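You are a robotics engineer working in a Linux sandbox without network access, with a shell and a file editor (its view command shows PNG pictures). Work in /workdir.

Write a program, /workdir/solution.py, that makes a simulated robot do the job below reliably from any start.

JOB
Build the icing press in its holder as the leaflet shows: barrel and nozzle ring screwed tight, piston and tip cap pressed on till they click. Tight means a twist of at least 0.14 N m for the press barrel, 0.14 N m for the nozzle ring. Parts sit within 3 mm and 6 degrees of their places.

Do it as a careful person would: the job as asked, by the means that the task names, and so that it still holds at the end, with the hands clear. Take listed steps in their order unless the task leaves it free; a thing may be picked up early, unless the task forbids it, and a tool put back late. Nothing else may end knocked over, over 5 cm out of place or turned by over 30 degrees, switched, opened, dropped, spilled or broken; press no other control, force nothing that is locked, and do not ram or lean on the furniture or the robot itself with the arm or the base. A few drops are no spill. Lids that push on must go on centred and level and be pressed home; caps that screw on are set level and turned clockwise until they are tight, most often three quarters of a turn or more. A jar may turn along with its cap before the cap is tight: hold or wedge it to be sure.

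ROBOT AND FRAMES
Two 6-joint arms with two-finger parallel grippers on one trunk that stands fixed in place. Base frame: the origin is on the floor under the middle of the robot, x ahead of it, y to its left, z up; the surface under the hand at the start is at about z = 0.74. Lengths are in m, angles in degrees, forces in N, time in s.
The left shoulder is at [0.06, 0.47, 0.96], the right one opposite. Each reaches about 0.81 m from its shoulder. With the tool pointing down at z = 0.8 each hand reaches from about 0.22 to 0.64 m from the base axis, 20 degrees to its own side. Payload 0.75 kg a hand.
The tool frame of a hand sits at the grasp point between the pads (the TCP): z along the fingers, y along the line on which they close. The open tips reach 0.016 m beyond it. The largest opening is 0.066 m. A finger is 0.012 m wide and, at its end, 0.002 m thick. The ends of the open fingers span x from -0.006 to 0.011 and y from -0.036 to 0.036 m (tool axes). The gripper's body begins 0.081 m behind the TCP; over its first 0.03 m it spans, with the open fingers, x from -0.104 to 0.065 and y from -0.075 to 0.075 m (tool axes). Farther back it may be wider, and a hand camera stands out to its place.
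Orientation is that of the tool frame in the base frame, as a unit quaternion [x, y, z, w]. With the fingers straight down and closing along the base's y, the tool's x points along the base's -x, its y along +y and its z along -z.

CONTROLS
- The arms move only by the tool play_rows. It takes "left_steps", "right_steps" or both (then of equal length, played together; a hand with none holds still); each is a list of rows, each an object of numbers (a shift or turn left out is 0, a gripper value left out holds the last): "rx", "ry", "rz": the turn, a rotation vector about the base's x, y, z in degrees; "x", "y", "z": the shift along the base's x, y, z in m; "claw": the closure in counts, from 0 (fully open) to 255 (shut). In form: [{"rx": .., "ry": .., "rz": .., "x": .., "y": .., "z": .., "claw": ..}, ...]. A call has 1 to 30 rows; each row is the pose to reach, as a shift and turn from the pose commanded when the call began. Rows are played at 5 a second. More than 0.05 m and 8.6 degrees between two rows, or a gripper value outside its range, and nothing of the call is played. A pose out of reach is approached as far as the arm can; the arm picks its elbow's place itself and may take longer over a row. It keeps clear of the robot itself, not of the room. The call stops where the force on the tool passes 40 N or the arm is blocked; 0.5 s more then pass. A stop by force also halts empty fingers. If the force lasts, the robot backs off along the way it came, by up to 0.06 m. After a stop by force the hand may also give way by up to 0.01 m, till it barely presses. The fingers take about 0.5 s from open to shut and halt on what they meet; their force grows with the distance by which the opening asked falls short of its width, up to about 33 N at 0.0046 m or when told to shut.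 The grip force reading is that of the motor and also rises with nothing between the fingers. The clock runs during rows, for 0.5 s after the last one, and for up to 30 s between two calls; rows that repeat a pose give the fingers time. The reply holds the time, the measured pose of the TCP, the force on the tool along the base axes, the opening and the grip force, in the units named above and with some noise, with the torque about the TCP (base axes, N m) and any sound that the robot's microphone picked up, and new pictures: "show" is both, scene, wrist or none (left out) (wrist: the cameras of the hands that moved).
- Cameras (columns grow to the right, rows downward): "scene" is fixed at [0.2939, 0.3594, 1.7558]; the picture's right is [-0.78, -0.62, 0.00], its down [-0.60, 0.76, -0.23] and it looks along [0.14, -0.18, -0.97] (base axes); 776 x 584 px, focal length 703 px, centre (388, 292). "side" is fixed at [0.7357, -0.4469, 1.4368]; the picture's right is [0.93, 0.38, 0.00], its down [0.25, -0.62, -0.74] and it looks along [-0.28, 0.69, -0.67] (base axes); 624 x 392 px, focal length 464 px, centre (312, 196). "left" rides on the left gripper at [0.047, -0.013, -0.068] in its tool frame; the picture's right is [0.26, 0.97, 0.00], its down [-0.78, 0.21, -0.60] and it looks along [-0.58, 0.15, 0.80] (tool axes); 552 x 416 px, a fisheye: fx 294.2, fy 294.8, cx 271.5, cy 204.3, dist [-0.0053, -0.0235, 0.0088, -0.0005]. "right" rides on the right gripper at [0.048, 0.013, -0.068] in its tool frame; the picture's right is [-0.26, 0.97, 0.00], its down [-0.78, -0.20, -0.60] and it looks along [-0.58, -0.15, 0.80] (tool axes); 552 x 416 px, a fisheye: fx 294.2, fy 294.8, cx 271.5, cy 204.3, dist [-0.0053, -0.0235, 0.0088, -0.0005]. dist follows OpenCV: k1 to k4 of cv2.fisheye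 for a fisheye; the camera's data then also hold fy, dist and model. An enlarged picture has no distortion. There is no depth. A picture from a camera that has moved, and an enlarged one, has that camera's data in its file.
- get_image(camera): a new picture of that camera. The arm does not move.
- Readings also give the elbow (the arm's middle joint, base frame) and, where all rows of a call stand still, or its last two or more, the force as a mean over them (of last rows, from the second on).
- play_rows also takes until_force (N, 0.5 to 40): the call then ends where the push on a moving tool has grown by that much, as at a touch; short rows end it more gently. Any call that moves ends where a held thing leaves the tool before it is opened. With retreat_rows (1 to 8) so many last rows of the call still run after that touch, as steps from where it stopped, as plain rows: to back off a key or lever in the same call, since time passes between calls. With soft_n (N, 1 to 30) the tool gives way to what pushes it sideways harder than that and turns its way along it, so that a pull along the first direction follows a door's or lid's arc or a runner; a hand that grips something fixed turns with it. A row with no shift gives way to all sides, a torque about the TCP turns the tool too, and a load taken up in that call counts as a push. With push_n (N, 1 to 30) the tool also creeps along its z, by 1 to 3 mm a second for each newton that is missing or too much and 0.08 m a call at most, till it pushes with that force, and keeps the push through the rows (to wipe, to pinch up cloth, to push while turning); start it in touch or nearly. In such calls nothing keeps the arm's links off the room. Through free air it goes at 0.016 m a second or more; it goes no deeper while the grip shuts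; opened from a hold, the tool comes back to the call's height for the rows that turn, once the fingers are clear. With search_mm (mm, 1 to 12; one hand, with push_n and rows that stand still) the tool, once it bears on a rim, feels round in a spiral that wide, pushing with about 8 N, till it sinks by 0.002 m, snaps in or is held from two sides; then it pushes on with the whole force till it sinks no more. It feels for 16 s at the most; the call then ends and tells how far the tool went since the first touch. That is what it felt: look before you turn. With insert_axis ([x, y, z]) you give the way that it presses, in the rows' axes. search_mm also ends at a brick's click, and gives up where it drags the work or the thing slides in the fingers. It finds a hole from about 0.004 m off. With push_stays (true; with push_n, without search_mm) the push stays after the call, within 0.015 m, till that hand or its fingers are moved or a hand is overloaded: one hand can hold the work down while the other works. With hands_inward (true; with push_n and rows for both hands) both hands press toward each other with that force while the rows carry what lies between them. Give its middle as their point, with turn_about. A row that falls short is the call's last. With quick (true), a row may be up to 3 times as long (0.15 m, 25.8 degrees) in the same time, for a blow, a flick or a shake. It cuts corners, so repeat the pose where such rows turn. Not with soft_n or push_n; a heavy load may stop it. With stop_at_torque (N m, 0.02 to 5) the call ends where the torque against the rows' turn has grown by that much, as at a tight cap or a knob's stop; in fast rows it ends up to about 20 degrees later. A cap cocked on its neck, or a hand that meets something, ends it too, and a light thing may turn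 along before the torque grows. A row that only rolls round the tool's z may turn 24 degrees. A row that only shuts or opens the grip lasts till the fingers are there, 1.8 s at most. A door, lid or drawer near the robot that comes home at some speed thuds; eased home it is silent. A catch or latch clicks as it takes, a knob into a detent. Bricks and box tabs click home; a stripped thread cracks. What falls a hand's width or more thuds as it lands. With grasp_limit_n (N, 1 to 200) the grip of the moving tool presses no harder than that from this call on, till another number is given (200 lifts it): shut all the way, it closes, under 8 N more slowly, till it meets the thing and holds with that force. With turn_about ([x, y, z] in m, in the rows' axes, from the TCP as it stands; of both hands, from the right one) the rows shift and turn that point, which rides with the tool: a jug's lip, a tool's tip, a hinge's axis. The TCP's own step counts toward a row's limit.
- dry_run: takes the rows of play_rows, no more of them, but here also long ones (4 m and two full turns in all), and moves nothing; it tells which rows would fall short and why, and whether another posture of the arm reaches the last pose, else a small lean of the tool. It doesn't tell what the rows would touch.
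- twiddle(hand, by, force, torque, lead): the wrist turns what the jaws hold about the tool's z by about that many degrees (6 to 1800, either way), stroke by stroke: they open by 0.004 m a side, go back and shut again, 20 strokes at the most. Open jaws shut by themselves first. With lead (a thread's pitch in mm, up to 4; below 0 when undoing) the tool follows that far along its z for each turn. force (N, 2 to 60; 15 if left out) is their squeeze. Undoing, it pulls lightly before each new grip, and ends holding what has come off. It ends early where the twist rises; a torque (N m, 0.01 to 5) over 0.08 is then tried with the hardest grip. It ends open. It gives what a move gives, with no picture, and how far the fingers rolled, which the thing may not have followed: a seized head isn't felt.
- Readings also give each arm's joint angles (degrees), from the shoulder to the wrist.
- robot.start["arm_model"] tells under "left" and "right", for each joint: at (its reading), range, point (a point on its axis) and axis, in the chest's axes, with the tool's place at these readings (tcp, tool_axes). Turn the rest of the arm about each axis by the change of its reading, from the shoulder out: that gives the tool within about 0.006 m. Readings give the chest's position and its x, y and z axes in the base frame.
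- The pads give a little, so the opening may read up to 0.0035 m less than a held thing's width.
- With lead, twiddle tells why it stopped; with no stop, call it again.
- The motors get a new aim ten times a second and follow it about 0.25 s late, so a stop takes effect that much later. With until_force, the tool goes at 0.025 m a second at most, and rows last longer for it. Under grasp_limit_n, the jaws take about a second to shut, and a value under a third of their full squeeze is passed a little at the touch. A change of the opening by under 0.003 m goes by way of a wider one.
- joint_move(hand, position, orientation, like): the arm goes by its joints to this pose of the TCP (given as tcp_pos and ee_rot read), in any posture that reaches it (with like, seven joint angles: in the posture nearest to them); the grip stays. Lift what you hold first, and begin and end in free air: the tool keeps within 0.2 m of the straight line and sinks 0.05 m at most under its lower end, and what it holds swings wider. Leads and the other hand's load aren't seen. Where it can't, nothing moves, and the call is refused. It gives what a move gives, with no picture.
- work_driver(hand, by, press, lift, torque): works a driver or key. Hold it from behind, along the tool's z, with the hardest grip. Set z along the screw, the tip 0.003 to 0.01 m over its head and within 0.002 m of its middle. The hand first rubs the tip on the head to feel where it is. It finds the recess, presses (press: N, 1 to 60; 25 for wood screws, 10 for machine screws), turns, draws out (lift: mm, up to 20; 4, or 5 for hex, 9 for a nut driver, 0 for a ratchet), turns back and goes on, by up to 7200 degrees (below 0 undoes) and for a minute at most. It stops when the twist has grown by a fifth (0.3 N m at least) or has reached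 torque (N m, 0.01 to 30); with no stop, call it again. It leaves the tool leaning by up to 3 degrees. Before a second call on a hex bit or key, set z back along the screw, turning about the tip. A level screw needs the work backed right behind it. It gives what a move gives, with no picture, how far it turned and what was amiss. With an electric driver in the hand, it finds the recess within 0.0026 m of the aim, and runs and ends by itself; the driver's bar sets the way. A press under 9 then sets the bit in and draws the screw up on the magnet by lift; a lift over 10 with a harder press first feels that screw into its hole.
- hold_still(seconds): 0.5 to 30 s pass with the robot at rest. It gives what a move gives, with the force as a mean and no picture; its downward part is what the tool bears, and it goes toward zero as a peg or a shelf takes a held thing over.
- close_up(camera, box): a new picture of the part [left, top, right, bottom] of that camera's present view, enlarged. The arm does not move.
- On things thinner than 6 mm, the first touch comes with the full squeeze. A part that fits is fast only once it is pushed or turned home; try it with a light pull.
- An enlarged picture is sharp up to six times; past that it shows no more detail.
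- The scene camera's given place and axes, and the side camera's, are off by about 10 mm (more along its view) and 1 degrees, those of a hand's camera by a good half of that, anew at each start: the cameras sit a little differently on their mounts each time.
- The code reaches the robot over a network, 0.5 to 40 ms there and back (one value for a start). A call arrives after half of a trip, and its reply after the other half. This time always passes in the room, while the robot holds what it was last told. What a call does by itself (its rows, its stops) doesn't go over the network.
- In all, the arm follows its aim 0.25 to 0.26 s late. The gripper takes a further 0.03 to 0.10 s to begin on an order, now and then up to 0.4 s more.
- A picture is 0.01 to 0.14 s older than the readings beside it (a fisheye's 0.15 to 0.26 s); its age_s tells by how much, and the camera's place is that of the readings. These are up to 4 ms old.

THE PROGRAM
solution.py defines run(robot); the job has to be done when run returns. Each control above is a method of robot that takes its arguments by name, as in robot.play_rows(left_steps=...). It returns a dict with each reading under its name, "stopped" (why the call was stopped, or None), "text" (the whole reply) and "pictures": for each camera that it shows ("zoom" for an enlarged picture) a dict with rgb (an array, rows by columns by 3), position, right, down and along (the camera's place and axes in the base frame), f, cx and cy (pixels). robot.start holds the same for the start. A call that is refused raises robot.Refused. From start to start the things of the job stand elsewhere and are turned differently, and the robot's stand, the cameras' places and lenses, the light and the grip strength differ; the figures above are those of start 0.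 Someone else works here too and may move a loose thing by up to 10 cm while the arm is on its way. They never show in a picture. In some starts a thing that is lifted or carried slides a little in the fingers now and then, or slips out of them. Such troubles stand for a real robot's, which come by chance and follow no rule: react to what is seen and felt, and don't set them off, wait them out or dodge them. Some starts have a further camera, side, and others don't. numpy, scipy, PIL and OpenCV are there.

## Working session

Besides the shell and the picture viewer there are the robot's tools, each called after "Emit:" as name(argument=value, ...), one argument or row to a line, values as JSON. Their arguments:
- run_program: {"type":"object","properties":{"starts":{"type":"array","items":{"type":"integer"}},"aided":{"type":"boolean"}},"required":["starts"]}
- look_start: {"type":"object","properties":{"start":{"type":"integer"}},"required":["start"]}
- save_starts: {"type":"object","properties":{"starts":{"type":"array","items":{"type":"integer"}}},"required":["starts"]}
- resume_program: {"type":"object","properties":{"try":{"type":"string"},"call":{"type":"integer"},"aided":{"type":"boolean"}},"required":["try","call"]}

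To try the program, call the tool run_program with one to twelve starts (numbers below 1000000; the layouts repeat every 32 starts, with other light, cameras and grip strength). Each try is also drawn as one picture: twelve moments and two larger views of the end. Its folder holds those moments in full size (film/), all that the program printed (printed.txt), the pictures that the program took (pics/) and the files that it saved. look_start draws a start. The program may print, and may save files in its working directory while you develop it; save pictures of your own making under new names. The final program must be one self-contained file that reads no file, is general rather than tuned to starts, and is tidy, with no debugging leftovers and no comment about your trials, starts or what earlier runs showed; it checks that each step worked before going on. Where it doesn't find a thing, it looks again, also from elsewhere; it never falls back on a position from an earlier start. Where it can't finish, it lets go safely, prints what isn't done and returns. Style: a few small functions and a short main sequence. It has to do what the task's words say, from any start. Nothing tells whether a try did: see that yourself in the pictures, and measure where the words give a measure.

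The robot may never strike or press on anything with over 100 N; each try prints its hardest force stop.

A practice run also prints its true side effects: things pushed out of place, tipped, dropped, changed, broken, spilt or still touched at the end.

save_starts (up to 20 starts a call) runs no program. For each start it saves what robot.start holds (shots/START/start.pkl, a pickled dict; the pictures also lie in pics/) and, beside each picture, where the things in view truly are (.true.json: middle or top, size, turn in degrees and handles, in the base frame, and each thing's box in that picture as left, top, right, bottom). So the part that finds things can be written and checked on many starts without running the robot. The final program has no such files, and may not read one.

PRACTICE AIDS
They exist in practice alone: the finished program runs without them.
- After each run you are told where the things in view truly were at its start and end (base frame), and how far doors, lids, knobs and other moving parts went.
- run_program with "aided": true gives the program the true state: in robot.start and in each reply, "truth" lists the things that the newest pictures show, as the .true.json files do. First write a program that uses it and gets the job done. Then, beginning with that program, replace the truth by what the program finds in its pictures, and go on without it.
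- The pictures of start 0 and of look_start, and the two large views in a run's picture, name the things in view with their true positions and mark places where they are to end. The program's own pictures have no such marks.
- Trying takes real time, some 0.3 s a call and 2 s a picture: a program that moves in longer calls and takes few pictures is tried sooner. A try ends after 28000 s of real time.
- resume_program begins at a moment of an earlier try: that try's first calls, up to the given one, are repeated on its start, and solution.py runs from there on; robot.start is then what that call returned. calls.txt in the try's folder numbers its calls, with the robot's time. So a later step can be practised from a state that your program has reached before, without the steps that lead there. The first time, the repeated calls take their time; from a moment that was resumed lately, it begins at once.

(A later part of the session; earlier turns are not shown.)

```bash
cd /workdir; cat src/h_steps.py
```

```text
# ---------------------------------------------------------------- handling

THREAD, PITCH = 6 * MM, 3 * MM
TIGHT, SNUG, PRESS = 0.36, 0.22, 15
NUDGES = round_axis(0.55 * MM * np.sqrt(np.arange(-1, 11).clip(0)), 0, 2.4 * np.arange(12))
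WIGGLE = (0, -1, -2, -1, 0, 1, 2, 1)


def slide_to(arm, goal, step=8 * MM, within=1.2 * MM):
    """Takes the tool straight up or down to the pose, in short corrected steps."""
    height = arm.tool.place[2] - goal[2, 3]
    for rest in np.linspace(height, 0, 2 + int(abs(height) / step))[1:]:
        arm.settle(arm.leaned(up(rest) @ goal), within, 4)


def behold(bench, arm, thing, *bases):
    """Looks at a thing and at what it goes on, and a little round about if they are not just where they are believed to be."""
    if thing.parent is arm.tool and arm.width < 2 * MM:
        raise Setback(f"the {thing.name} has slipped out")
    views = bench.look(arm, thing, *bases)
    needed = [thing] + [bench.holder] * (bool(bases) and bench.holder.in_sight > 100)
    if any(body.seen < 0.55 for body in needed):
        for body in needed:
            if body.seen < 0.55 and not body.parent:
                for _, T in slide_body(views[0], body, [body.T], 25 * MM, 1.5 * MM, None, arm.hand):
                    refit(views, body, T, bench.leeway(body), bench.known() + arm.hand)
        views = bench.look(arm, thing, *bases)
    either_way = thing.name in ("head", "piston", "ring", "cap") and not thing.parent and (thing.fell or not thing.stands)
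    if either_way and reverse(views, thing, bench.known() + arm.hand):
        raise Setback(f"the {thing.name} lies the other way round")
    for body in needed:
        if body.seen < (0.45 if body.parent or body is bench.holder else 0.33):
            raise Setback(f"the {body.name} is not where it should be")


def headroom(bench, thing, T):
    """How far the fingertips have to rise from this pose of the tool to be over the thing and all that stands with it."""
    there = [other for other in bench.things.values() if norm((other.place - thing.place)[:2]) < 15 * MM]
    return max(corners(other)[:, 2].max() for other in there) - apply(T, TIP)[2] + 5 * MM * abs(T[2, 0])


def approach(bench, arm, thing, hold):
    """Brings the open fingers over a thing and looks at it; hold gives the tool's pose from where the thing is seen."""
    for other in bench.arms:
        if other is not arm:
            park(bench, other)
    arm.point, over = TIP, headroom(bench, thing, hold())
    arm.open(handle(thing).width + SPARE)
    travel(bench, arm, stand_off(bench, arm, up(over + 45 * MM) @ hold(), thing.place))
    behold(bench, arm, thing)
    travel(bench, arm, up(over + 18 * MM) @ hold())
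    arm.settle(up(over + 15 * MM) @ hold(), 2 * MM)
    behold(bench, arm, thing)


def grip(arm, thing, goal, force):
    """Shuts the fingers on a thing at this pose, and anew a little higher if they have caught a wider rim."""
    width = handle(thing).width
    for lift in (0, 1.2 * MM, 2.4 * MM):
        arm.settle(up(lift) @ goal, 0.7 * MM)
        arm.rest(255, rows=4, grasp_limit_n=force)
        if arm.width < (width - 4.5 * MM if thing.stands else 2 * MM):
            break
        if arm.width < width + 3 * MM or not thing.stands:
            return
        arm.open(width + SPARE)
    raise Setback(f"the fingers have not got the {thing.name}")


def take(bench, arm, thing, hold):
    """Picks a thing up."""
    approach(bench, arm, thing, lambda: thing.T @ hold)
    slide_to(arm, up(2 * MM) @ thing.T @ hold)
    grip(arm, thing, thing.T @ hold, 20)
    thing.home = thing.home if thing.parent else thing.T
    bench.pick(arm, thing)
    slide_to(arm, up(30 * MM) @ arm.tool.T, 16 * MM, 3 * MM)
    if thing.stands:
        behold(bench, arm, thing)


def lower(arm, goal, part, rest, force):
    """Lets the held part down in line with the tool's goal. Where it catches above rest, it is wiggled under a growing push."""
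    centre, push, phase = apply(goal, arm.point), 0.0, 0
    height = -arm.miss(goal)[0][2]
    while push < (force if height > rest or force > PRESS else 1) and height > -6 * MM and phase < 60 and not arm.clicked:
        wiggle = (1.5 if part.name == "head" and height < 28 * MM else 12) * DEG
        turned = up(height) @ pose(centre, (0, 0, wiggle * WIGGLE[phase % len(WIGGLE)])) @ pose(-centre) @ goal
        arm.bear(turned if arm.reaches(turned) else goal, (2 if push > 0.4 else 3) * MM, push)
        before, height = height, -arm.miss(goal)[0][2]
        if before - height > 0.7 * MM:
            push /= 2
        else:
            push, phase = 0.5 + 1.125 * push, phase + (height > rest)


def bring(bench, arm, thing, seat, entry):
    """Carries the held thing over the seat, lines it up just above where it enters, and lets it down, anew if it catches."""
    heading = best_heading(bench, arm, thing, inv(thing.local), upright(seat.T), max(entry + 25 * MM, RISE))
    fastening, arm.clicked = PARTS[thing.name].fastening, False
    rest, force = {None: (1.6 * MM, 7), "screw": (THREAD + 1.8 * MM, 7), "press": (3 * MM, PRESS + 3)}[fastening]

    def goal(height):
        arm.point = thing.local[:3, 3]
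        return arm.leaned(up(height) @ upright(seat.T) @ heading @ inv(thing.local))

    travel(bench, arm, stand_off(bench, arm, goal(entry + 25 * MM), seat.place))
    behold(bench, arm, thing, seat.parent)
    travel(bench, arm, goal(entry + 14 * MM))
    for count, nudge in enumerate(NUDGES):
        arm.settle(goal(entry + 6 * MM), 1.5 * MM)
        behold(bench, arm, thing, seat.parent)
        arm.settle(pose(nudge) @ goal(entry + 2 * MM))
        lower(arm, pose(nudge) @ goal(0), PARTS[thing.name], rest, force + count / 2)
        arm.relax()
        if not arm.clicked:
            behold(bench, arm, thing)
        entry = max(thing.place[2] - seat.place[2], 0)
        if arm.clicked if fastening == "press" else entry < rest + 0.25 * MM * count:
            return
    raise Setback(f"the {thing.name} does not go home")


def let_go(bench, arm, thing):
    arm.point = TIP
    arm.open(arm.width + SPARE)
    slide_to(arm, up(headroom(bench, thing, arm.tool.T) + 15 * MM) @ arm.tool.T, within=2 * MM)
    behold(bench, arm, thing)


def sits(thing, above=1.8 * MM, askew=5 * DEG):
    """Whether a part was last seen on its seat, no more than so far above it and askew."""
    part = PARTS[thing.name]
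    return bool(thing.parent and thing.parent.name == part.base and norm(thing.local[:2, 3]) < 5 * MM
                and -3 * MM < thing.local[2, 3] - part.seat < above and thing.T[2, 2] > np.cos(askew))


def fetch(bench, part):
    """Brings a part onto its seat, by way of the table if need be."""
    thing, base = bench.things[part.name], bench.things[part.base]
    seat = Frame(up(part.seat), base)
    built = [other for other in bench.known() if other.parent and other is not thing]
    entry = max([5 * MM] + [other.place[2] + HEIGHT[other.name] - seat.place[2] for other in built])
    for _ in range(6):
        arm, hold, place = plan_carry(bench, thing, upright(seat.T), max(entry + 25 * MM, RISE)) if thing.stands else plan_turn(bench, thing)
        take(bench, arm, thing, hold)
        if place is None:
            bring(bench, arm, thing, seat, entry)
            bench.release(thing, base)
            if part.fastening == "press":
                bench.tick_off(thing)
            return let_go(bench, arm, thing)
        put_down(bench, arm, thing, place)


def put_down(bench, arm, thing, place):
    arm.point, arm.clicked = TIP, False
    travel(bench, arm, up(25 * MM) @ place @ inv(thing.local))
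    bench.look(arm, thing)
    slide_to(arm, up(8 * MM) @ place @ inv(thing.local), within=2 * MM)
    lower(arm, place @ inv(thing.local), PARTS[thing.name], 1.5 * MM, 3)
    arm.relax()
    bench.release(thing, None)
    thing.home = thing.T
    let_go(bench, arm, thing)


def stroke(arm, start, axis, sweep):
    """Turns the tool clockwise from its start round an upright axis, bearing lightly on the work. Tells whether that is tight."""
    turn, snug, tight = 0.0, 0, 0
    arm.point = apply(inv(start), (*axis[:2], apply(start, TIP)[2]))
    while turn < sweep:
        turn = min(turn + (1 if tight else 12 if turn and arm.twisting() < 0.15 else 3.5) * DEG, sweep)
        goal = pose(axis, (0, 0, -turn)) @ pose(-axis) @ start
        goal[2, 3] = arm.tool.place[2] - 0.3 * MM
        arm.glide([arm.joints_for(goal)], arm.push_for([0, 0, -4]))
        shift, lean = arm.miss(goal)
        arm.correct(shift * [1, 1, 0], lean * [1, 1, 0])
        snug, tight = (snug + 1) * (arm.twisting() > SNUG), (tight + 1) * (arm.twisting() > TIGHT)
        if tight > 1 or snug > 11 or arm.twisting() > 1.5 * TIGHT:
            return True
    return False


def screw(bench, part):
    """Turns a part that sits on its thread, stroke by stroke, till it is down and tight."""
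    thing, tight = bench.things[part.name], 0
    arm, tilt, first, sweep = plan_strokes(bench, thing)

    def axis():
        return thing.place + (bench.holder.place - thing.place) * [0.5, 0.5, 0]

    def hold(turn=first):
        return pose(axis()) @ grasp(part, tilt, turn)

    approach(bench, arm, thing, hold)
    slide_to(arm, up(2 * MM) @ hold())
    for _ in range(2 + int(1000 * DEG / sweep)):
        grip(arm, thing, hold(), 30)
        tight = min(tight + 1, 3) * stroke(arm, hold(), axis(), sweep)
        arm.relax()
        arm.open(part.width + SPARE)
        thing.local[2, 3] = max(thing.local[2, 3] - PITCH * sweep / (2 * np.pi), part.seat)
        behold(bench, arm, thing)
        if tight and sits(thing, (0.8 + 0.5 * tight) * MM):
            bench.tick_off(thing)
            return let_go(bench, arm, thing)
        back = (twist(hold() @ inv(arm.tool.T))[5] + 5 * DEG) % (2 * np.pi)
        for turn in np.linspace(first - back, first, 2 + int(back * (0.5 + 10 * abs(tilt))))[1:]:
            arm.settle(hold(turn), 2 * MM, 2)
    raise Setback(f"the {part.name} does not get tight")


def withdraw(bench, arm):
    """Puts back what the hand still holds, and takes it clear of the work. A part lost over the press may have fallen onto it."""
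    arm.relax()
    for thing in bench.held(arm) if arm.width > 2 * MM else ():
        with contextlib.suppress(Setback):
            put_down(bench, arm, thing, thing.home)
    for thing in bench.held(arm):
        base = bench.things[PARTS[thing.name].base]
        if norm((thing.place - base.place)[:2]) < 25 * MM and base.rides_on(bench.holder):
            thing.put(base.T @ up(PARTS[thing.name].seat + 2 * MM), base)
            thing.seen = 1
        else:
            bench.lose(thing)
    arm.open(arm.width + SPARE)
    park(bench, arm)
    arm.reset_aim(arm.joints_for(parked(arm)))


def inspect(bench, thing):
    """Looks from close by at a part on the press, and gives the arm that did so and its pose for gripping that part."""
    part, points = PARTS[thing.name], obstacles(bench, [thing])
    arm, hold = min(((arm, grasp(part, tilt, turn)) for arm in bench.arms for tilt in TILTS for turn in TURNS),
                    key=lambda choice: strain(choice[0], pose(thing.place) @ choice[1], part.width + SPARE, points, RISE))
    approach(bench, arm, thing, lambda: pose(thing.place) @ hold)
    return arm, hold


def make_room(bench, thing):
    """Finds loose things anew that were missed in passing, and moves later parts that the growing press would shut in."""
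    missed = [other for other in bench.known() if not other.parent and other.in_sight > 60 and other.seen < 0.2]
    if missed:
        survey(bench, missed)
    for other in bench.known():
        if not other.parent and other not in (thing, bench.holder) and other.stands and (plan := plan_clearing(bench, other)):
            arm, hold, place = plan
            take(bench, arm, other, hold)
            put_down(bench, arm, other, place)


def attempt(bench, part):
    thing = bench.things[part.name]
    if thing.parent:
        inspect(bench, thing)
    make_room(bench, thing)
    leeway = (THREAD + 5 * MM, 15 * DEG) if part.fastening == "screw" else ()
    if part.fastening == "press" or not sits(thing, *leeway):
        fetch(bench, part)
    if part.fastening == "screw" and sits(thing, *leeway):
        screw(bench, part)
    elif not part.fastening and sits(thing):
        bench.tick_off(thing)


def mount(bench, part):
    """Does one step of the leaflet, starting it afresh after a setback."""
    thing = bench.things[part.name]
    for _ in range(10):
        try:
            attempt(bench, part)
        except Setback as setback:
            print(f"{setback}; trying again")
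            for arm in bench.arms:
                withdraw(bench, arm)
            if thing.parent and thing.seen < 0.45 and thing not in bench.done:
                bench.lose(thing)
            survey(bench, [thing, bench.holder])
        if thing in bench.done:
            return
    raise Setback(f"the {part.name} could not be fitted")


def centre(bench):
    """Nudges the finished press back to the middle of its holder if the work has pushed it aside."""
    ring, head = bench.things["ring"], bench.things["head"]
    arm, hold = inspect(bench, ring)
    for allowed in np.array([1.4, 1.5, 1.7, 2, 2.7]) * MM:
        behold(bench, arm, ring, head)
        aside = (head.place - bench.holder.place) * [1, 1, 0]
        if norm(aside) < allowed:
            return
        slide_to(arm, up(2 * MM) @ pose(ring.place) @ hold)
        grip(arm, ring, pose(ring.place) @ hold, 20)
        arm.settle(pose(-aside) @ arm.tool.T, tries=4)
        arm.relax()
        let_go(bench, arm, ring)
    raise Setback("the press sits off the middle of its holder")


def get_ready(bench):
    for arm in bench.arms:
        arm.reset_aim(arm.joints_for(parked(arm)))
        arm.rest()
        find_mount(bench, arm)
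    survey(bench, bench.things.values())


def run(robot):
    bench, to_do = Bench(robot), [*PARTS, "final check"]
    try:
        get_ready(bench)
        for part in PARTS.values():
            mount(bench, part)
            print(f"{to_do.pop(0)}: fitted")
        centre(bench)
        print("the press is built")
    except (Setback, robot.Refused) as trouble:
        print(f"{trouble}; not done: {', '.join(to_do)}")
    for arm in bench.arms:
        with contextlib.suppress(Setback, robot.Refused):
            withdraw(bench, arm)
```

```bash
cd /workdir; for f in src/*.py; do awk -v f=$f 'length>120{c++} END{print f, c}' $f; done; which black ruff flake8 pyflakes autopep8 yapf; python -c "import pyflakes" ; cat dev/hooks.py; cat dev/ed.py; cat sm
```

```text
src/a_geometry.py 
src/b_things.py 9
src/c_vision.py 6
src/d_arm.py 8
src/e_bench.py 4
src/f_plan.py 11
src/g_survey.py 16
src/h_steps.py 12

# ---- development hooks
import time as _t, pickle as _pk, os as _os
_LOG=open('log.txt','w',buffering=1); _T0=_t.time(); _S=dict(n=0,calls=0,truth={},t=0)
np.set_printoptions(formatter={'float':lambda x:f'{x:.1f}'},linewidth=250)
NAMES={'press leaflet':'leaflet','press holder':'holder','plunger':'plunger','winged press head':'head','piston':'piston','piston seal':'seal','press barrel':'barrel','star nozzle':'nozzle','nozzle ring':'ring','tip cap':'cap'}
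def log(*a): print(f"[{_S['calls']} {_S['t']:.0f}s r{_t.time()-_T0:.0f}]",*a,file=_LOG)
def mmdeg(T): return twist(T)/np.r_[[MM]*3,[DEG]*3]
def lean(T): return np.r_[T[:3,3]/MM,T[:2,2]/DEG]
def draw(view,bodies,others=(),size=460):
    tr=[Trace(view,b,[*bodies,*others]) for b in bodies]; tr=[t.measure(1.2*MM) for t in tr if len(t.points)>3]
    k=size/view.size.max()
    im=cv2.warpAffine(view.rgb,np.array([[k,0,0],[0,k,0]]),(size,size),flags=cv2.INTER_CUBIC)
    for t in tr:
        g,b=t.misfit(.2*MM)
        for u,ok in zip(t.pixels,b>.5): cv2.circle(im,tuple(np.rint(u*k*16).astype(int).tolist()),14,(0,255,0) if ok else (255,0,255),-1,cv2.LINE_AA,4)
    return im
class Spy:
    def __init__(s,r): s._r=r; s.start=r.start; s.Refused=r.Refused; s.note(r.start)
    def note(s,o):
        for t in o.get('truth') or []: _S['truth'][NAMES.get(t['name'],t['name'])]=t
        _S['t']=o.get('time_s',_S['t'])
        x={k:v for k,v in o.items() if not k.startswith(('left','right','chest')) and k not in('text','time_s','truth','pictures','arm_model','stops so far') and v}
        if x: log('REPLY',x)
    def __getattr__(s,n):
        def f(**k):
            o=getattr(s._r,n)(**k); _S['calls']+=1; s.note(o); return o
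        return f
def _wrap(owner,name,after):
    g=owner if isinstance(owner,dict) else None
    if g is not None and name not in g: return
    f=g[name] if g is not None else getattr(owner,name)
    def w(*a,**k):
        r=f(*a,**k); after(r,*a,**k); return r
    if g is not None: g[name]=w
    else: setattr(owner,name,w)
def _tr(th):
    t=_S['truth'].get(th.name);h=_S['truth'].get('holder')
    return f" TRUE {(np.array(t['centre'][:2])-h['centre'][:2])/MM} z{(t['foot_top_z'][0]-TABLE)/MM:.0f} tilt{t['tilt']}" if t and h else ''
def _look(views,b,arm,*targets,**k):
    _S['n']+=1; o=pose(-b.holder.place)
    log(f"look{_S['n']}",arm.side[0],f'w{arm.width/MM:.1f}',' | '.join(f"{t.name} {t.seen:.2f}/{t.in_sight} {lean(o@t.T)}"+('' if t.stands else f' t{tilt_of(t.T):.0f}')+(f" inhand {lean(t.local)}" if t.parent is arm.tool else '')+_tr(t) for t in targets),' '.join(f'{t.name[:3]}{t.seen:.1f}' for t in b.things.values() if t.in_sight>25 and (t.seen<.5 or t is b.holder and len(targets)>1)))
    if views:
        _os.makedirs('dbg',exist_ok=True)
        cv2.imwrite(f"dbg/{_S['n']}.jpg",np.hstack([draw(v,[*b.things.values(),*arm.fingers],arm.hand) for v in views])[...,::-1])
_wrap(Bench,'look',_look)
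G=globals()
_wrap(G,'calibrate',lambda r,b,a:log('calib',a.side,a.error[:6]/DEG,a.error[6:8],a.error[8:14]/MM,a.error[14:]/DEG))
_wrap(G,'find_mount',lambda r,b,a:log('mount',a.side,mmdeg(a.camera.local),[float(round(f.seen,2)) for f in a.fingers]))
_wrap(G,'plan_carry',lambda r,b,t,*a:log('PLAN',t.name,r[0].side,f'tilt {np.degrees(np.arcsin(-r[1][2,0])):.0f}',r[0].joints_for(t.T@r[1])/DEG,None if r[2] is None else mmdeg(r[2])))
_wrap(G,'plan_clearing',lambda r,b,t:r and log('CHECKPOINT CLEAR',t.name,r[0].side,f'tilt {np.degrees(np.arcsin(-r[1][2,0])):.0f}',r[2][:2,3]/MM))
def tilt_of(T): return np.degrees(np.arccos(np.clip(T[2,2],-1,1)))
_wrap(G,'plan_turn',lambda r,b,t:log('TURN',t.name,r[0].side,f'{tilt_of(t.T):.0f}->{tilt_of(r[2]):.0f}',*[f"w{np.degrees(np.arcsin(-T[2,:2]))} q{r[0].joints_for(T)/DEG}" for T in (t.T@r[1],r[2]@r[1])],r[2][:2,3]/MM))
_wrap(G,'lower',lambda r,a,g,*x,**k:log(f'lowered',r,-a.miss(g)[0]/MM,a.force))
_wrap(G,'stroke',lambda r,a,*x,**k:log(f'stroke',r,f'{a.twisting():.2f}',a.force))
_wrap(G,'plan_strokes',lambda r,b,t:log('STROKES',t.name,r[0].side,np.array(r[1:])/DEG))
def _frames(b): return {**b.things,**{c.name:c for c in b.clutter},**b.cameras,**{a.side:a.tool for a in b.arms},**{a.side+'cam':a.camera for a in b.arms}}
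def checkpoint(b,tag):
    fr=_frames(b);nm={id(f):n for n,f in fr.items()}
    st=dict(fr={n:(f.local,nm.get(id(f.parent)),f.home) for n,f in fr.items()},done=[t.name for t in b.done],truth=_S['truth'],calls=_S['calls'],
            arms=[{k:v for k,v in vars(a).items() if isinstance(v,(np.ndarray,float))} for a in b.arms])
    _pk.dump(st,open(f"ck/{_S['calls']}.pkl",'wb'))
    if tag: log('CHECKPOINT',tag)
_os.makedirs('ck',exist_ok=True)
_wrap(Bench,'__init__',lambda r,b,robot:_pk.dump({**robot.start,'pictures':{n:{k:v for k,v in p.items() if k!='rgb'} for n,p in robot.start['pictures'].items()}},open('ck/start.pkl','wb')))
def restore(robot,path):
    st=_pk.load(open(path,'rb'));sp=Spy(robot);real=sp.start;own=path.split('/ck/')[0]+'/ck/start.pkl';sp.start=_pk.load(open(own if _os.path.exists(own) else f"/workdir/shots/{int(path.split('_start')[1].split('/')[0])%32}/start.pkl",'rb'));b=Bench(sp);fr=_frames(b)
    for n,(T,p,*h) in st['fr'].items(): fr[n].local,fr[n].parent,fr[n].home=T,fr.get(p),(h or [T])[0]
    b.done=[b.things[n] for n in st.get('done',[n for n in PARTS if b.things[n].rides_on(b.holder)])]
    _S['truth']=st['truth'];_S['calls']=st['calls'];r=sp.hold_still(seconds=.5)
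    for a,v in zip(b.arms,st['arms']): vars(a).update(v);a.read(r);a.meant=a.q if a.meant is None else a.meant
    return b
_wrap(G,'centre',lambda r,b:checkpoint(b,'centred'))
_wrap(G,'mount',lambda r,b,p:checkpoint(b,p.name))
_wrap(Bench,'look',lambda r,b,*a,**k:checkpoint(b,None))
_wrap(G,'confirm',lambda r,b,c,v,t,T:log('confirm',c,t.name,r>1,f'{t.seen:.2f}/{t.in_sight}',t.place[:2]/MM,(_S['truth'].get(t.name) or {}).get('centre')))
_wrap(G,'survey',lambda r,b,n:[log('calib',a.side,a.error[:6]/DEG,a.error[6:8],a.error[8:14]/MM,a.error[14:]/DEG) for a in b.arms])
_wrap(Setback,'__init__',lambda r,s,m:log('SETBACK',m))
_PL=open('plays.txt','w',buffering=1)
_wrap(Arm,'play',lambda r,a,*x,**k:print(_S['calls'],int(a.side=='right'),*np.r_[a.aim/DEG,a.q/DEG,a.force,a.torque,a.width/MM,0,a.tool.place/MM,a.twisting()].round(3),file=_PL))
import traceback as _tb
_run=run
def run(robot):
    try: _run(Spy(robot))
    except Exception: log('CRASH',_tb.format_exc(limit=-4))
    log('END')
def carry_on(robot,path,first=None):
    try:
        b=restore(robot,'/workdir/runs/'+path);names=list(PARTS)
        if first: first(b)
        for n in names[len(b.done):]: mount(b,PARTS[n])
        for a in b.arms: withdraw(b,a)
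    except Exception: log('CRASH',_tb.format_exc(limit=-4))
    log('END')
import re
def sub(path,a,b):
    import glob
    path=glob.glob(f'/workdir/src/{path}*.py')[0] if len(path)==1 else path
    s=open(path).read(); assert a in s,(path,a); open(path,'w').write(s.replace(a,b))
def redef(path,name,new):
    """replaces a def (top level or method) by new text; empty text deletes it"""
    import glob
    path=glob.glob(f'/workdir/src/{path}*.py')[0] if len(path)==1 else path
    L=open(path).read().split('\n'); i=[k for k,l in enumerate(L) if re.match(rf' *(def|class) {name}[(:]',l)]; assert len(i)==1,(name,i); i=i[0]
    ind=len(L[i])-len(L[i].lstrip()); j=i+1
    while j<len(L) and (not L[j].strip() or len(L[j])-len(L[j].lstrip())>ind): j+=1
    e=j
    while not L[e-1].strip(): e-=1
    L[i:(e if new else j)]=new.strip('\n').split('\n') if new else []
    open(path,'w').write('\n'.join(L))
#!/bin/bash
# sm RUN: one-paragraph summary of each try
for d in /workdir/runs/$1*; do echo "== $(basename $d) $(grep -E 'CHECKPOINT|SETBACK|CRASH|Error|Refused|END|heard|stopped' $d/log.txt | sed -E "s/^\[([0-9]+) [0-9]+s r[0-9]+\] /\1:/; s/CHECKPOINT //; s/REPLY //; s/'heard': //; s/[{}']//g" | cut -c1-110 | head -${2:-24} | tr '\n' ' ') lowers=$(grep -c lowered $d/log.txt)"; donewhich: no black in (/usr/local/sbin:/usr/local/bin:/usr/sbin:/usr/bin:/sbin:/bin)
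which: no ruff in (/usr/local/sbin:/usr/local/bin:/usr/sbin:/usr/bin:/sbin:/bin)
which: no flake8 in (/usr/local/sbin:/usr/local/bin:/usr/sbin:/usr/bin:/sbin:/bin)
which: no pyflakes in (/usr/local/sbin:/usr/local/bin:/usr/sbin:/usr/bin:/sbin:/bin)
which: no autopep8 in (/usr/local/sbin:/usr/local/bin:/usr/sbin:/usr/bin:/sbin:/bin)
which: no yapf in (/usr/local/sbin:/usr/local/bin:/usr/sbin:/usr/bin:/sbin:/bin)
Traceback (most recent call last):
  File "<string>", line 1, in <module>
    import pyflakes
ModuleNotFoundError: No module named 'pyflakes'
```

```bash
cd /workdir; awk 'length>120{print FILENAME":"FNR": "length}' src/*.py | awk '{print $2}' | sort -n | uniq -c | tr '\n' ';'; df -h /workdir | tail -1; du -sh runs; ls runs | tail -15
```

```text
      1 121;     11 122;      1 123;      2 124;      3 125;      6 126;      8 127;      3 128;      4 129;      7 130;      3 131;      2 132;      1 133;      2 134;      1 135;      1 136;      1 137;      1 138;      1 139;      1 140;      1 141;      3 144;      1 155;      1 166;/dev/vda        252G  9.6G   72G  12% /
8.0G	runs
036_start117
036_start127
036_start96
036_start97
036_start98
037_start100
037_start102
037_start107
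037_start108
037_start111
037_start115
037_start119
037_start122
037_start124
037_start99
```

```bash
cd /workdir; cp -r src dev/src_037; awk 'length>120{print FILENAME":"FNR": "$0}' src/*.py | sed 's/^src\///; s/_[a-z]*\.py//'
```

```text
b:10:                *(Block([(s * x, t * y, z) for x in (44.05, 60.05) for y, z in ((7.8, 54), (16.1, 54), (16.1, 68), (10.2, 68))], -1)
b:12:     "plunger": [Lathe((0, 0.9, 0), (17, 0.9, 0), (17, 16.2, 1.3), (4, 16.2, SOFT), (4, 95.5, SOFT), (2.8, 98, 0), (0, 98, 0))],
b:13:     "head": [Lathe((4.4, 0, 0), (25.9, 0, SOFT), (27, 1.1, 0), (27, 9, 0), (26, 10, SOFT), (20.5, 10, SOFT), (20.5, 18.5, 0),
b:20:     "barrel": [Lathe((0, 80, 0), (22, 80, SOFT), (22, 0, 0.5), (25.9, 0, SOFT), (27, 1.15, 0), (27, 13.3, 0), (26, 14.4, SOFT), (23.95, 14.4, 0), (23.95, 83.4, SOFT),
b:24:     "nozzle": [Lathe((0, 12, 0), (13, 12, SOFT), (13, 0, 0.5), (15.5, 0, SOFT), (16.25, 0.75, 0), (16.25, 3.8, 0.8), (14.3, 3.8, SOFT), (14.3, 11.2, SOFT),
b:26:     "ring": [Lathe((18, 8, 0), (18, 0, 0.5), (21.15, 0, SOFT), (22.1, 0.95, 0), (22.1, 18.05, 0.6), (14.8, 18.05, 0.5), (14.8, 15.85, 0),
b:28:     "cap": [Lathe((0, 17, 0), (10.6, 17, 0.5), (10.6, 0, 0.5), (12.1, 0, SOFT), (13, 0.9, 0), (13, 19.9, 1.4), (0, 19.9, 0))],
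b:37: # In the leaflet's order: width and height at which the fingertips take it, what it sits on, how high, and how it is made fast.
b:39: PARTS = {name: Part(name, width * MM, grip * MM, base, seat * MM, fastening) for name, width, grip, base, seat, fastening in (
c:91:         self.offsets = step * (np.arange(-12, 13) + is_edge * (after - before) / (4 * peak - 2 * (before + after) + 1e-9))
c:92:         self.clearness = is_edge * peak ** 2 / (peak ** 2 + 3 * grain ** 2) * np.sqrt(peak / (peak.max(1, keepdims=True) + 1e-9))
c:120:     """Covariance of a pose, from standard deviations in mm and degrees: along its own axes, or the room's if it is given as T."""
c:157:     steps = [sign * np.sqrt(span) * axis / size for span, axis in zip(spans, axes.T) if span > MM ** 2 for sign in (1.2, -1.2)]
c:158:     guesses = [(believed, (2, 1.2)), (believed, (12, 7, 4, 2, 1.2))] + [(believed @ pose(s[:3], s[3:]), (4, 2, 1.2)) for s in steps]
c:167:     """Turns a body end for end if one of its ends is in view and more of its edges are seen that way. Tells whether it did."""
d:11: FINGERS = {s: [Block([(x, s * y, z) for x, z, ys in ((-0.8, 16, (0, 1.05)), (9.4, 16, (0, 1.05)), (-23.15, -48, (6.07, 28.3)),
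d:13: KNUCKLES = {s: [Block([(x, s * y, z) for x, z, thick in ((0, -32, 21), (20, -32, 21), (33, -47, 26), (33, -81, 27), (0, -81, 27))
d:35:     return np.array([swing, lift, elbow, np.arctan2(R[1, 2], R[0, 2]), np.arccos(R[2, 2].clip(-1, 1)), np.arctan2(R[2, 1], -R[2, 0])])
d:112:         return derivative(self.true_pose(self.q), [self.true_pose(self.q, self.error + 1e-4 * e) for e in np.eye(len(self.error))])
d:151:                 rows.append(dict(zip(("x", "y", "z", "rx", "ry", "rz"), step.tolist())) | ({} if claw is None else {"claw": claw}))
d:164:         self.play([q for a, b in zip(aims, aims[1:]) for q in np.linspace(a, b, 2 + int(stride(a, b)))[1:]], claw, **options)
d:172:         step = np.linalg.solve(levers(self.shoulder, self.q, apply(links(self.shoulder, self.q)[2], self.point)), np.r_[shift, turn])
d:206:         """One step in touch with the work: in line with the goal, a little lower than now, and pushing down with the force."""
e:92:         standing, doubts = [thing for thing in things if thing.parent is not arm.tool], {thing: self.leeway(thing) for thing in things}
e:101:         fit([wide], standing, {frame: doubts[frame] for frame in doubts if not frame.parent}, things + arm.hand, (5, 3), believed)
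e:160:     fit([view], arm.fingers, {arm.camera: doubt((4, 4, 8), 0.4)}, arm.hand, (8, 6, 4, 3, 2, 1.5, 1), {arm.camera: given})
e:165:     return (pose((*arm.shoulder[:2], height), (0, 0, bearing)) @ pose((distance, 0, 0), (0, 0, turn)) @ pitched(np.pi - tilt))
f:21:     points = np.vstack([BASE_PLATE] + [shrunk(thing, 2, (1, 0.75, 0.5)) for thing in [*bench.known(), *also] if thing not in but]
f:22:                        + [shrunk(thing, 1, np.linspace(0.05, 1, 9)) for thing in bench.clutter if thing.home is not None])
f:43:     gaps = [gap(PALM, near), *(solid.heights(beside).max(1).min(initial=1) + 4 * MM for solid in FINGERS[1] + KNUCKLES[1]),
f:65:     return np.array([[strain(arm, where @ grasp(part, tilt, turn), width, points, rise) + 3 * abs(tilt) for turn in TURNS]
f:71:     leaving = np.minimum(leaving, np.roll(leaving, len(TURNS) // 2, 1)) if part.name == "head" else leaving.min(1, keepdims=True)
f:137:     return min(map(yawed, (0, np.pi) if thing.name == "head" else TURNS), key=lambda turn: strain(arm, goal @ turn @ hold, width, points, rise))
f:150:         if T[2, 2] < -0.3 and abs(T[2, 1]) < 0.55 and apply(T, TIP)[2] - abs(T[2, :2]) @ (5 * MM, width / 2) > TABLE + MM:
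f:156:     """Poses at which a fallen part could be put down, a step nearer to upright or just handier, with the strain still to come."""
f:163:             later = min(best_pinch(arm, part, goal, sign * tilt, (0, np.pi), points)[0] for arm in bench.arms for sign in (1, -1))
f:195:                     plans.append((np.mean(costs[:count + 1] ** 2) ** 0.5 + 100 / count + 15 * abs(tilt), arm, tilt, TURNS[first], TURNS[count]))
f:227:     """This pose of the tool, drawn back and lifted over the parts if the camera would look past the target from there."""
g:5: # In the order of searching: tint, fineness of the outline (mm), the turns to try (degrees), and the stretch of x to search.
g:8:           "head": ("white", 3, range(0, 180, 8), None), "barrel": ("teal", 2, [0], None), "plunger": ("teal", 2, [0], None),
g:15:     return np.array([(x, y, TABLE) for x in np.arange(xs[0] + step / 2, xs[1], step) for y in np.arange(ys[0] + step / 2, ys[1], step)])
g:37:     """Lists of the ways in which a thing may rest on the table: upright, and fallen over if it is a part that has gone astray."""
g:39:     return [[resting(thing, turn * DEG, tilt) for tilt in tilts for turn in (range(0, 360, 6) if np.sin(tilt) > 0.1 else SOUGHT[thing.name][2])]
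g:49:     """Where a thing was, then the poses at which its outline matches the picture best, where that is free and has its tint."""
g:56:         matches, found = slide_body(view, thing, [pose(place) @ way for place in places for way in ways], 0.7 * step, grain * MM, near), []
g:64:         near, cover = free * (cv2.distanceTransform(1 - near, cv2.DIST_L2, 3) < HEIGHT[thing.name] * view.scale(places).max()), 0.15
g:68:     """Fits a thing to a closer picture of this place, in its other postures too unless it matches well. Over 1 means that it is there."""
g:77:         return thing.seen, thing.in_sight, pose(view.on_level(view.project(thing.place), guess[2, 3]) - thing.place) @ thing.T
g:84:     thing.seen, thing.in_sight, T = max(results, key=lambda result: (result[0] - 0.4 + 0.15 * (result is favoured)) * result[1])
g:98:             for limb in itertools.pairwise([arm.shoulder - [0, 0, 0.2], arm.shoulder, fore[:3, 3], apply(fore, (0, 0, FORE)), tool[:3, 3]]):
g:113:             blot(free, view, np.vstack([corners(other) for other in [thing, *bench.known()] if other.rides_on(thing)]), 5 * MM)
g:124:             for swing, short, height, turn, tilt in ((0, 0.22, 1.02, 0, 0), (-14, 0.16, 0.98, 40, 0), (14, 0.2, 0.97, -45, 15))]
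g:130:     An arm that has not yet looked over the table does so too, and thereby learns its errors before it goes near anything.
g:150:     sought = [thing for thing in bench.things.values() if not thing.parent] + [thing for thing in bench.clutter if thing.home is None]
h:19:     """Looks at a thing and at what it goes on, and a little round about if they are not just where they are believed to be."""
h:30:     either_way = thing.name in ("head", "piston", "ring", "cap") and not thing.parent and (thing.fell or not thing.stands)
h:39:     """How far the fingertips have to rise from this pose of the tool to be over the thing and all that stands with it."""
h:85:     """Lets the held part down in line with the tool's goal. Where it catches above rest, it is wiggled under a growing push."""
h:88:     while push < (force if height > rest or force > PRESS else 1) and height > -6 * MM and phase < 60 and not arm.clicked:
h:100:     """Carries the held thing over the seat, lines it up just above where it enters, and lets it down, anew if it catches."""
h:147:         arm, hold, place = plan_carry(bench, thing, upright(seat.T), max(entry + 25 * MM, RISE)) if thing.stands else plan_turn(bench, thing)
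h:171:     """Turns the tool clockwise from its start round an upright axis, bearing lightly on the work. Tells whether that is tight."""
h:217:     """Puts back what the hand still holds, and takes it clear of the work. A part lost over the press may have fallen onto it."""
h:238:                     key=lambda choice: strain(choice[0], pose(thing.place) @ choice[1], part.width + SPARE, points, RISE))
h:244:     """Finds loose things anew that were missed in passing, and moves later parts that the growing press would shut in."""
h:249:         if not other.parent and other not in (thing, bench.holder) and other.stands and (plan := plan_clearing(bench, other)):
```

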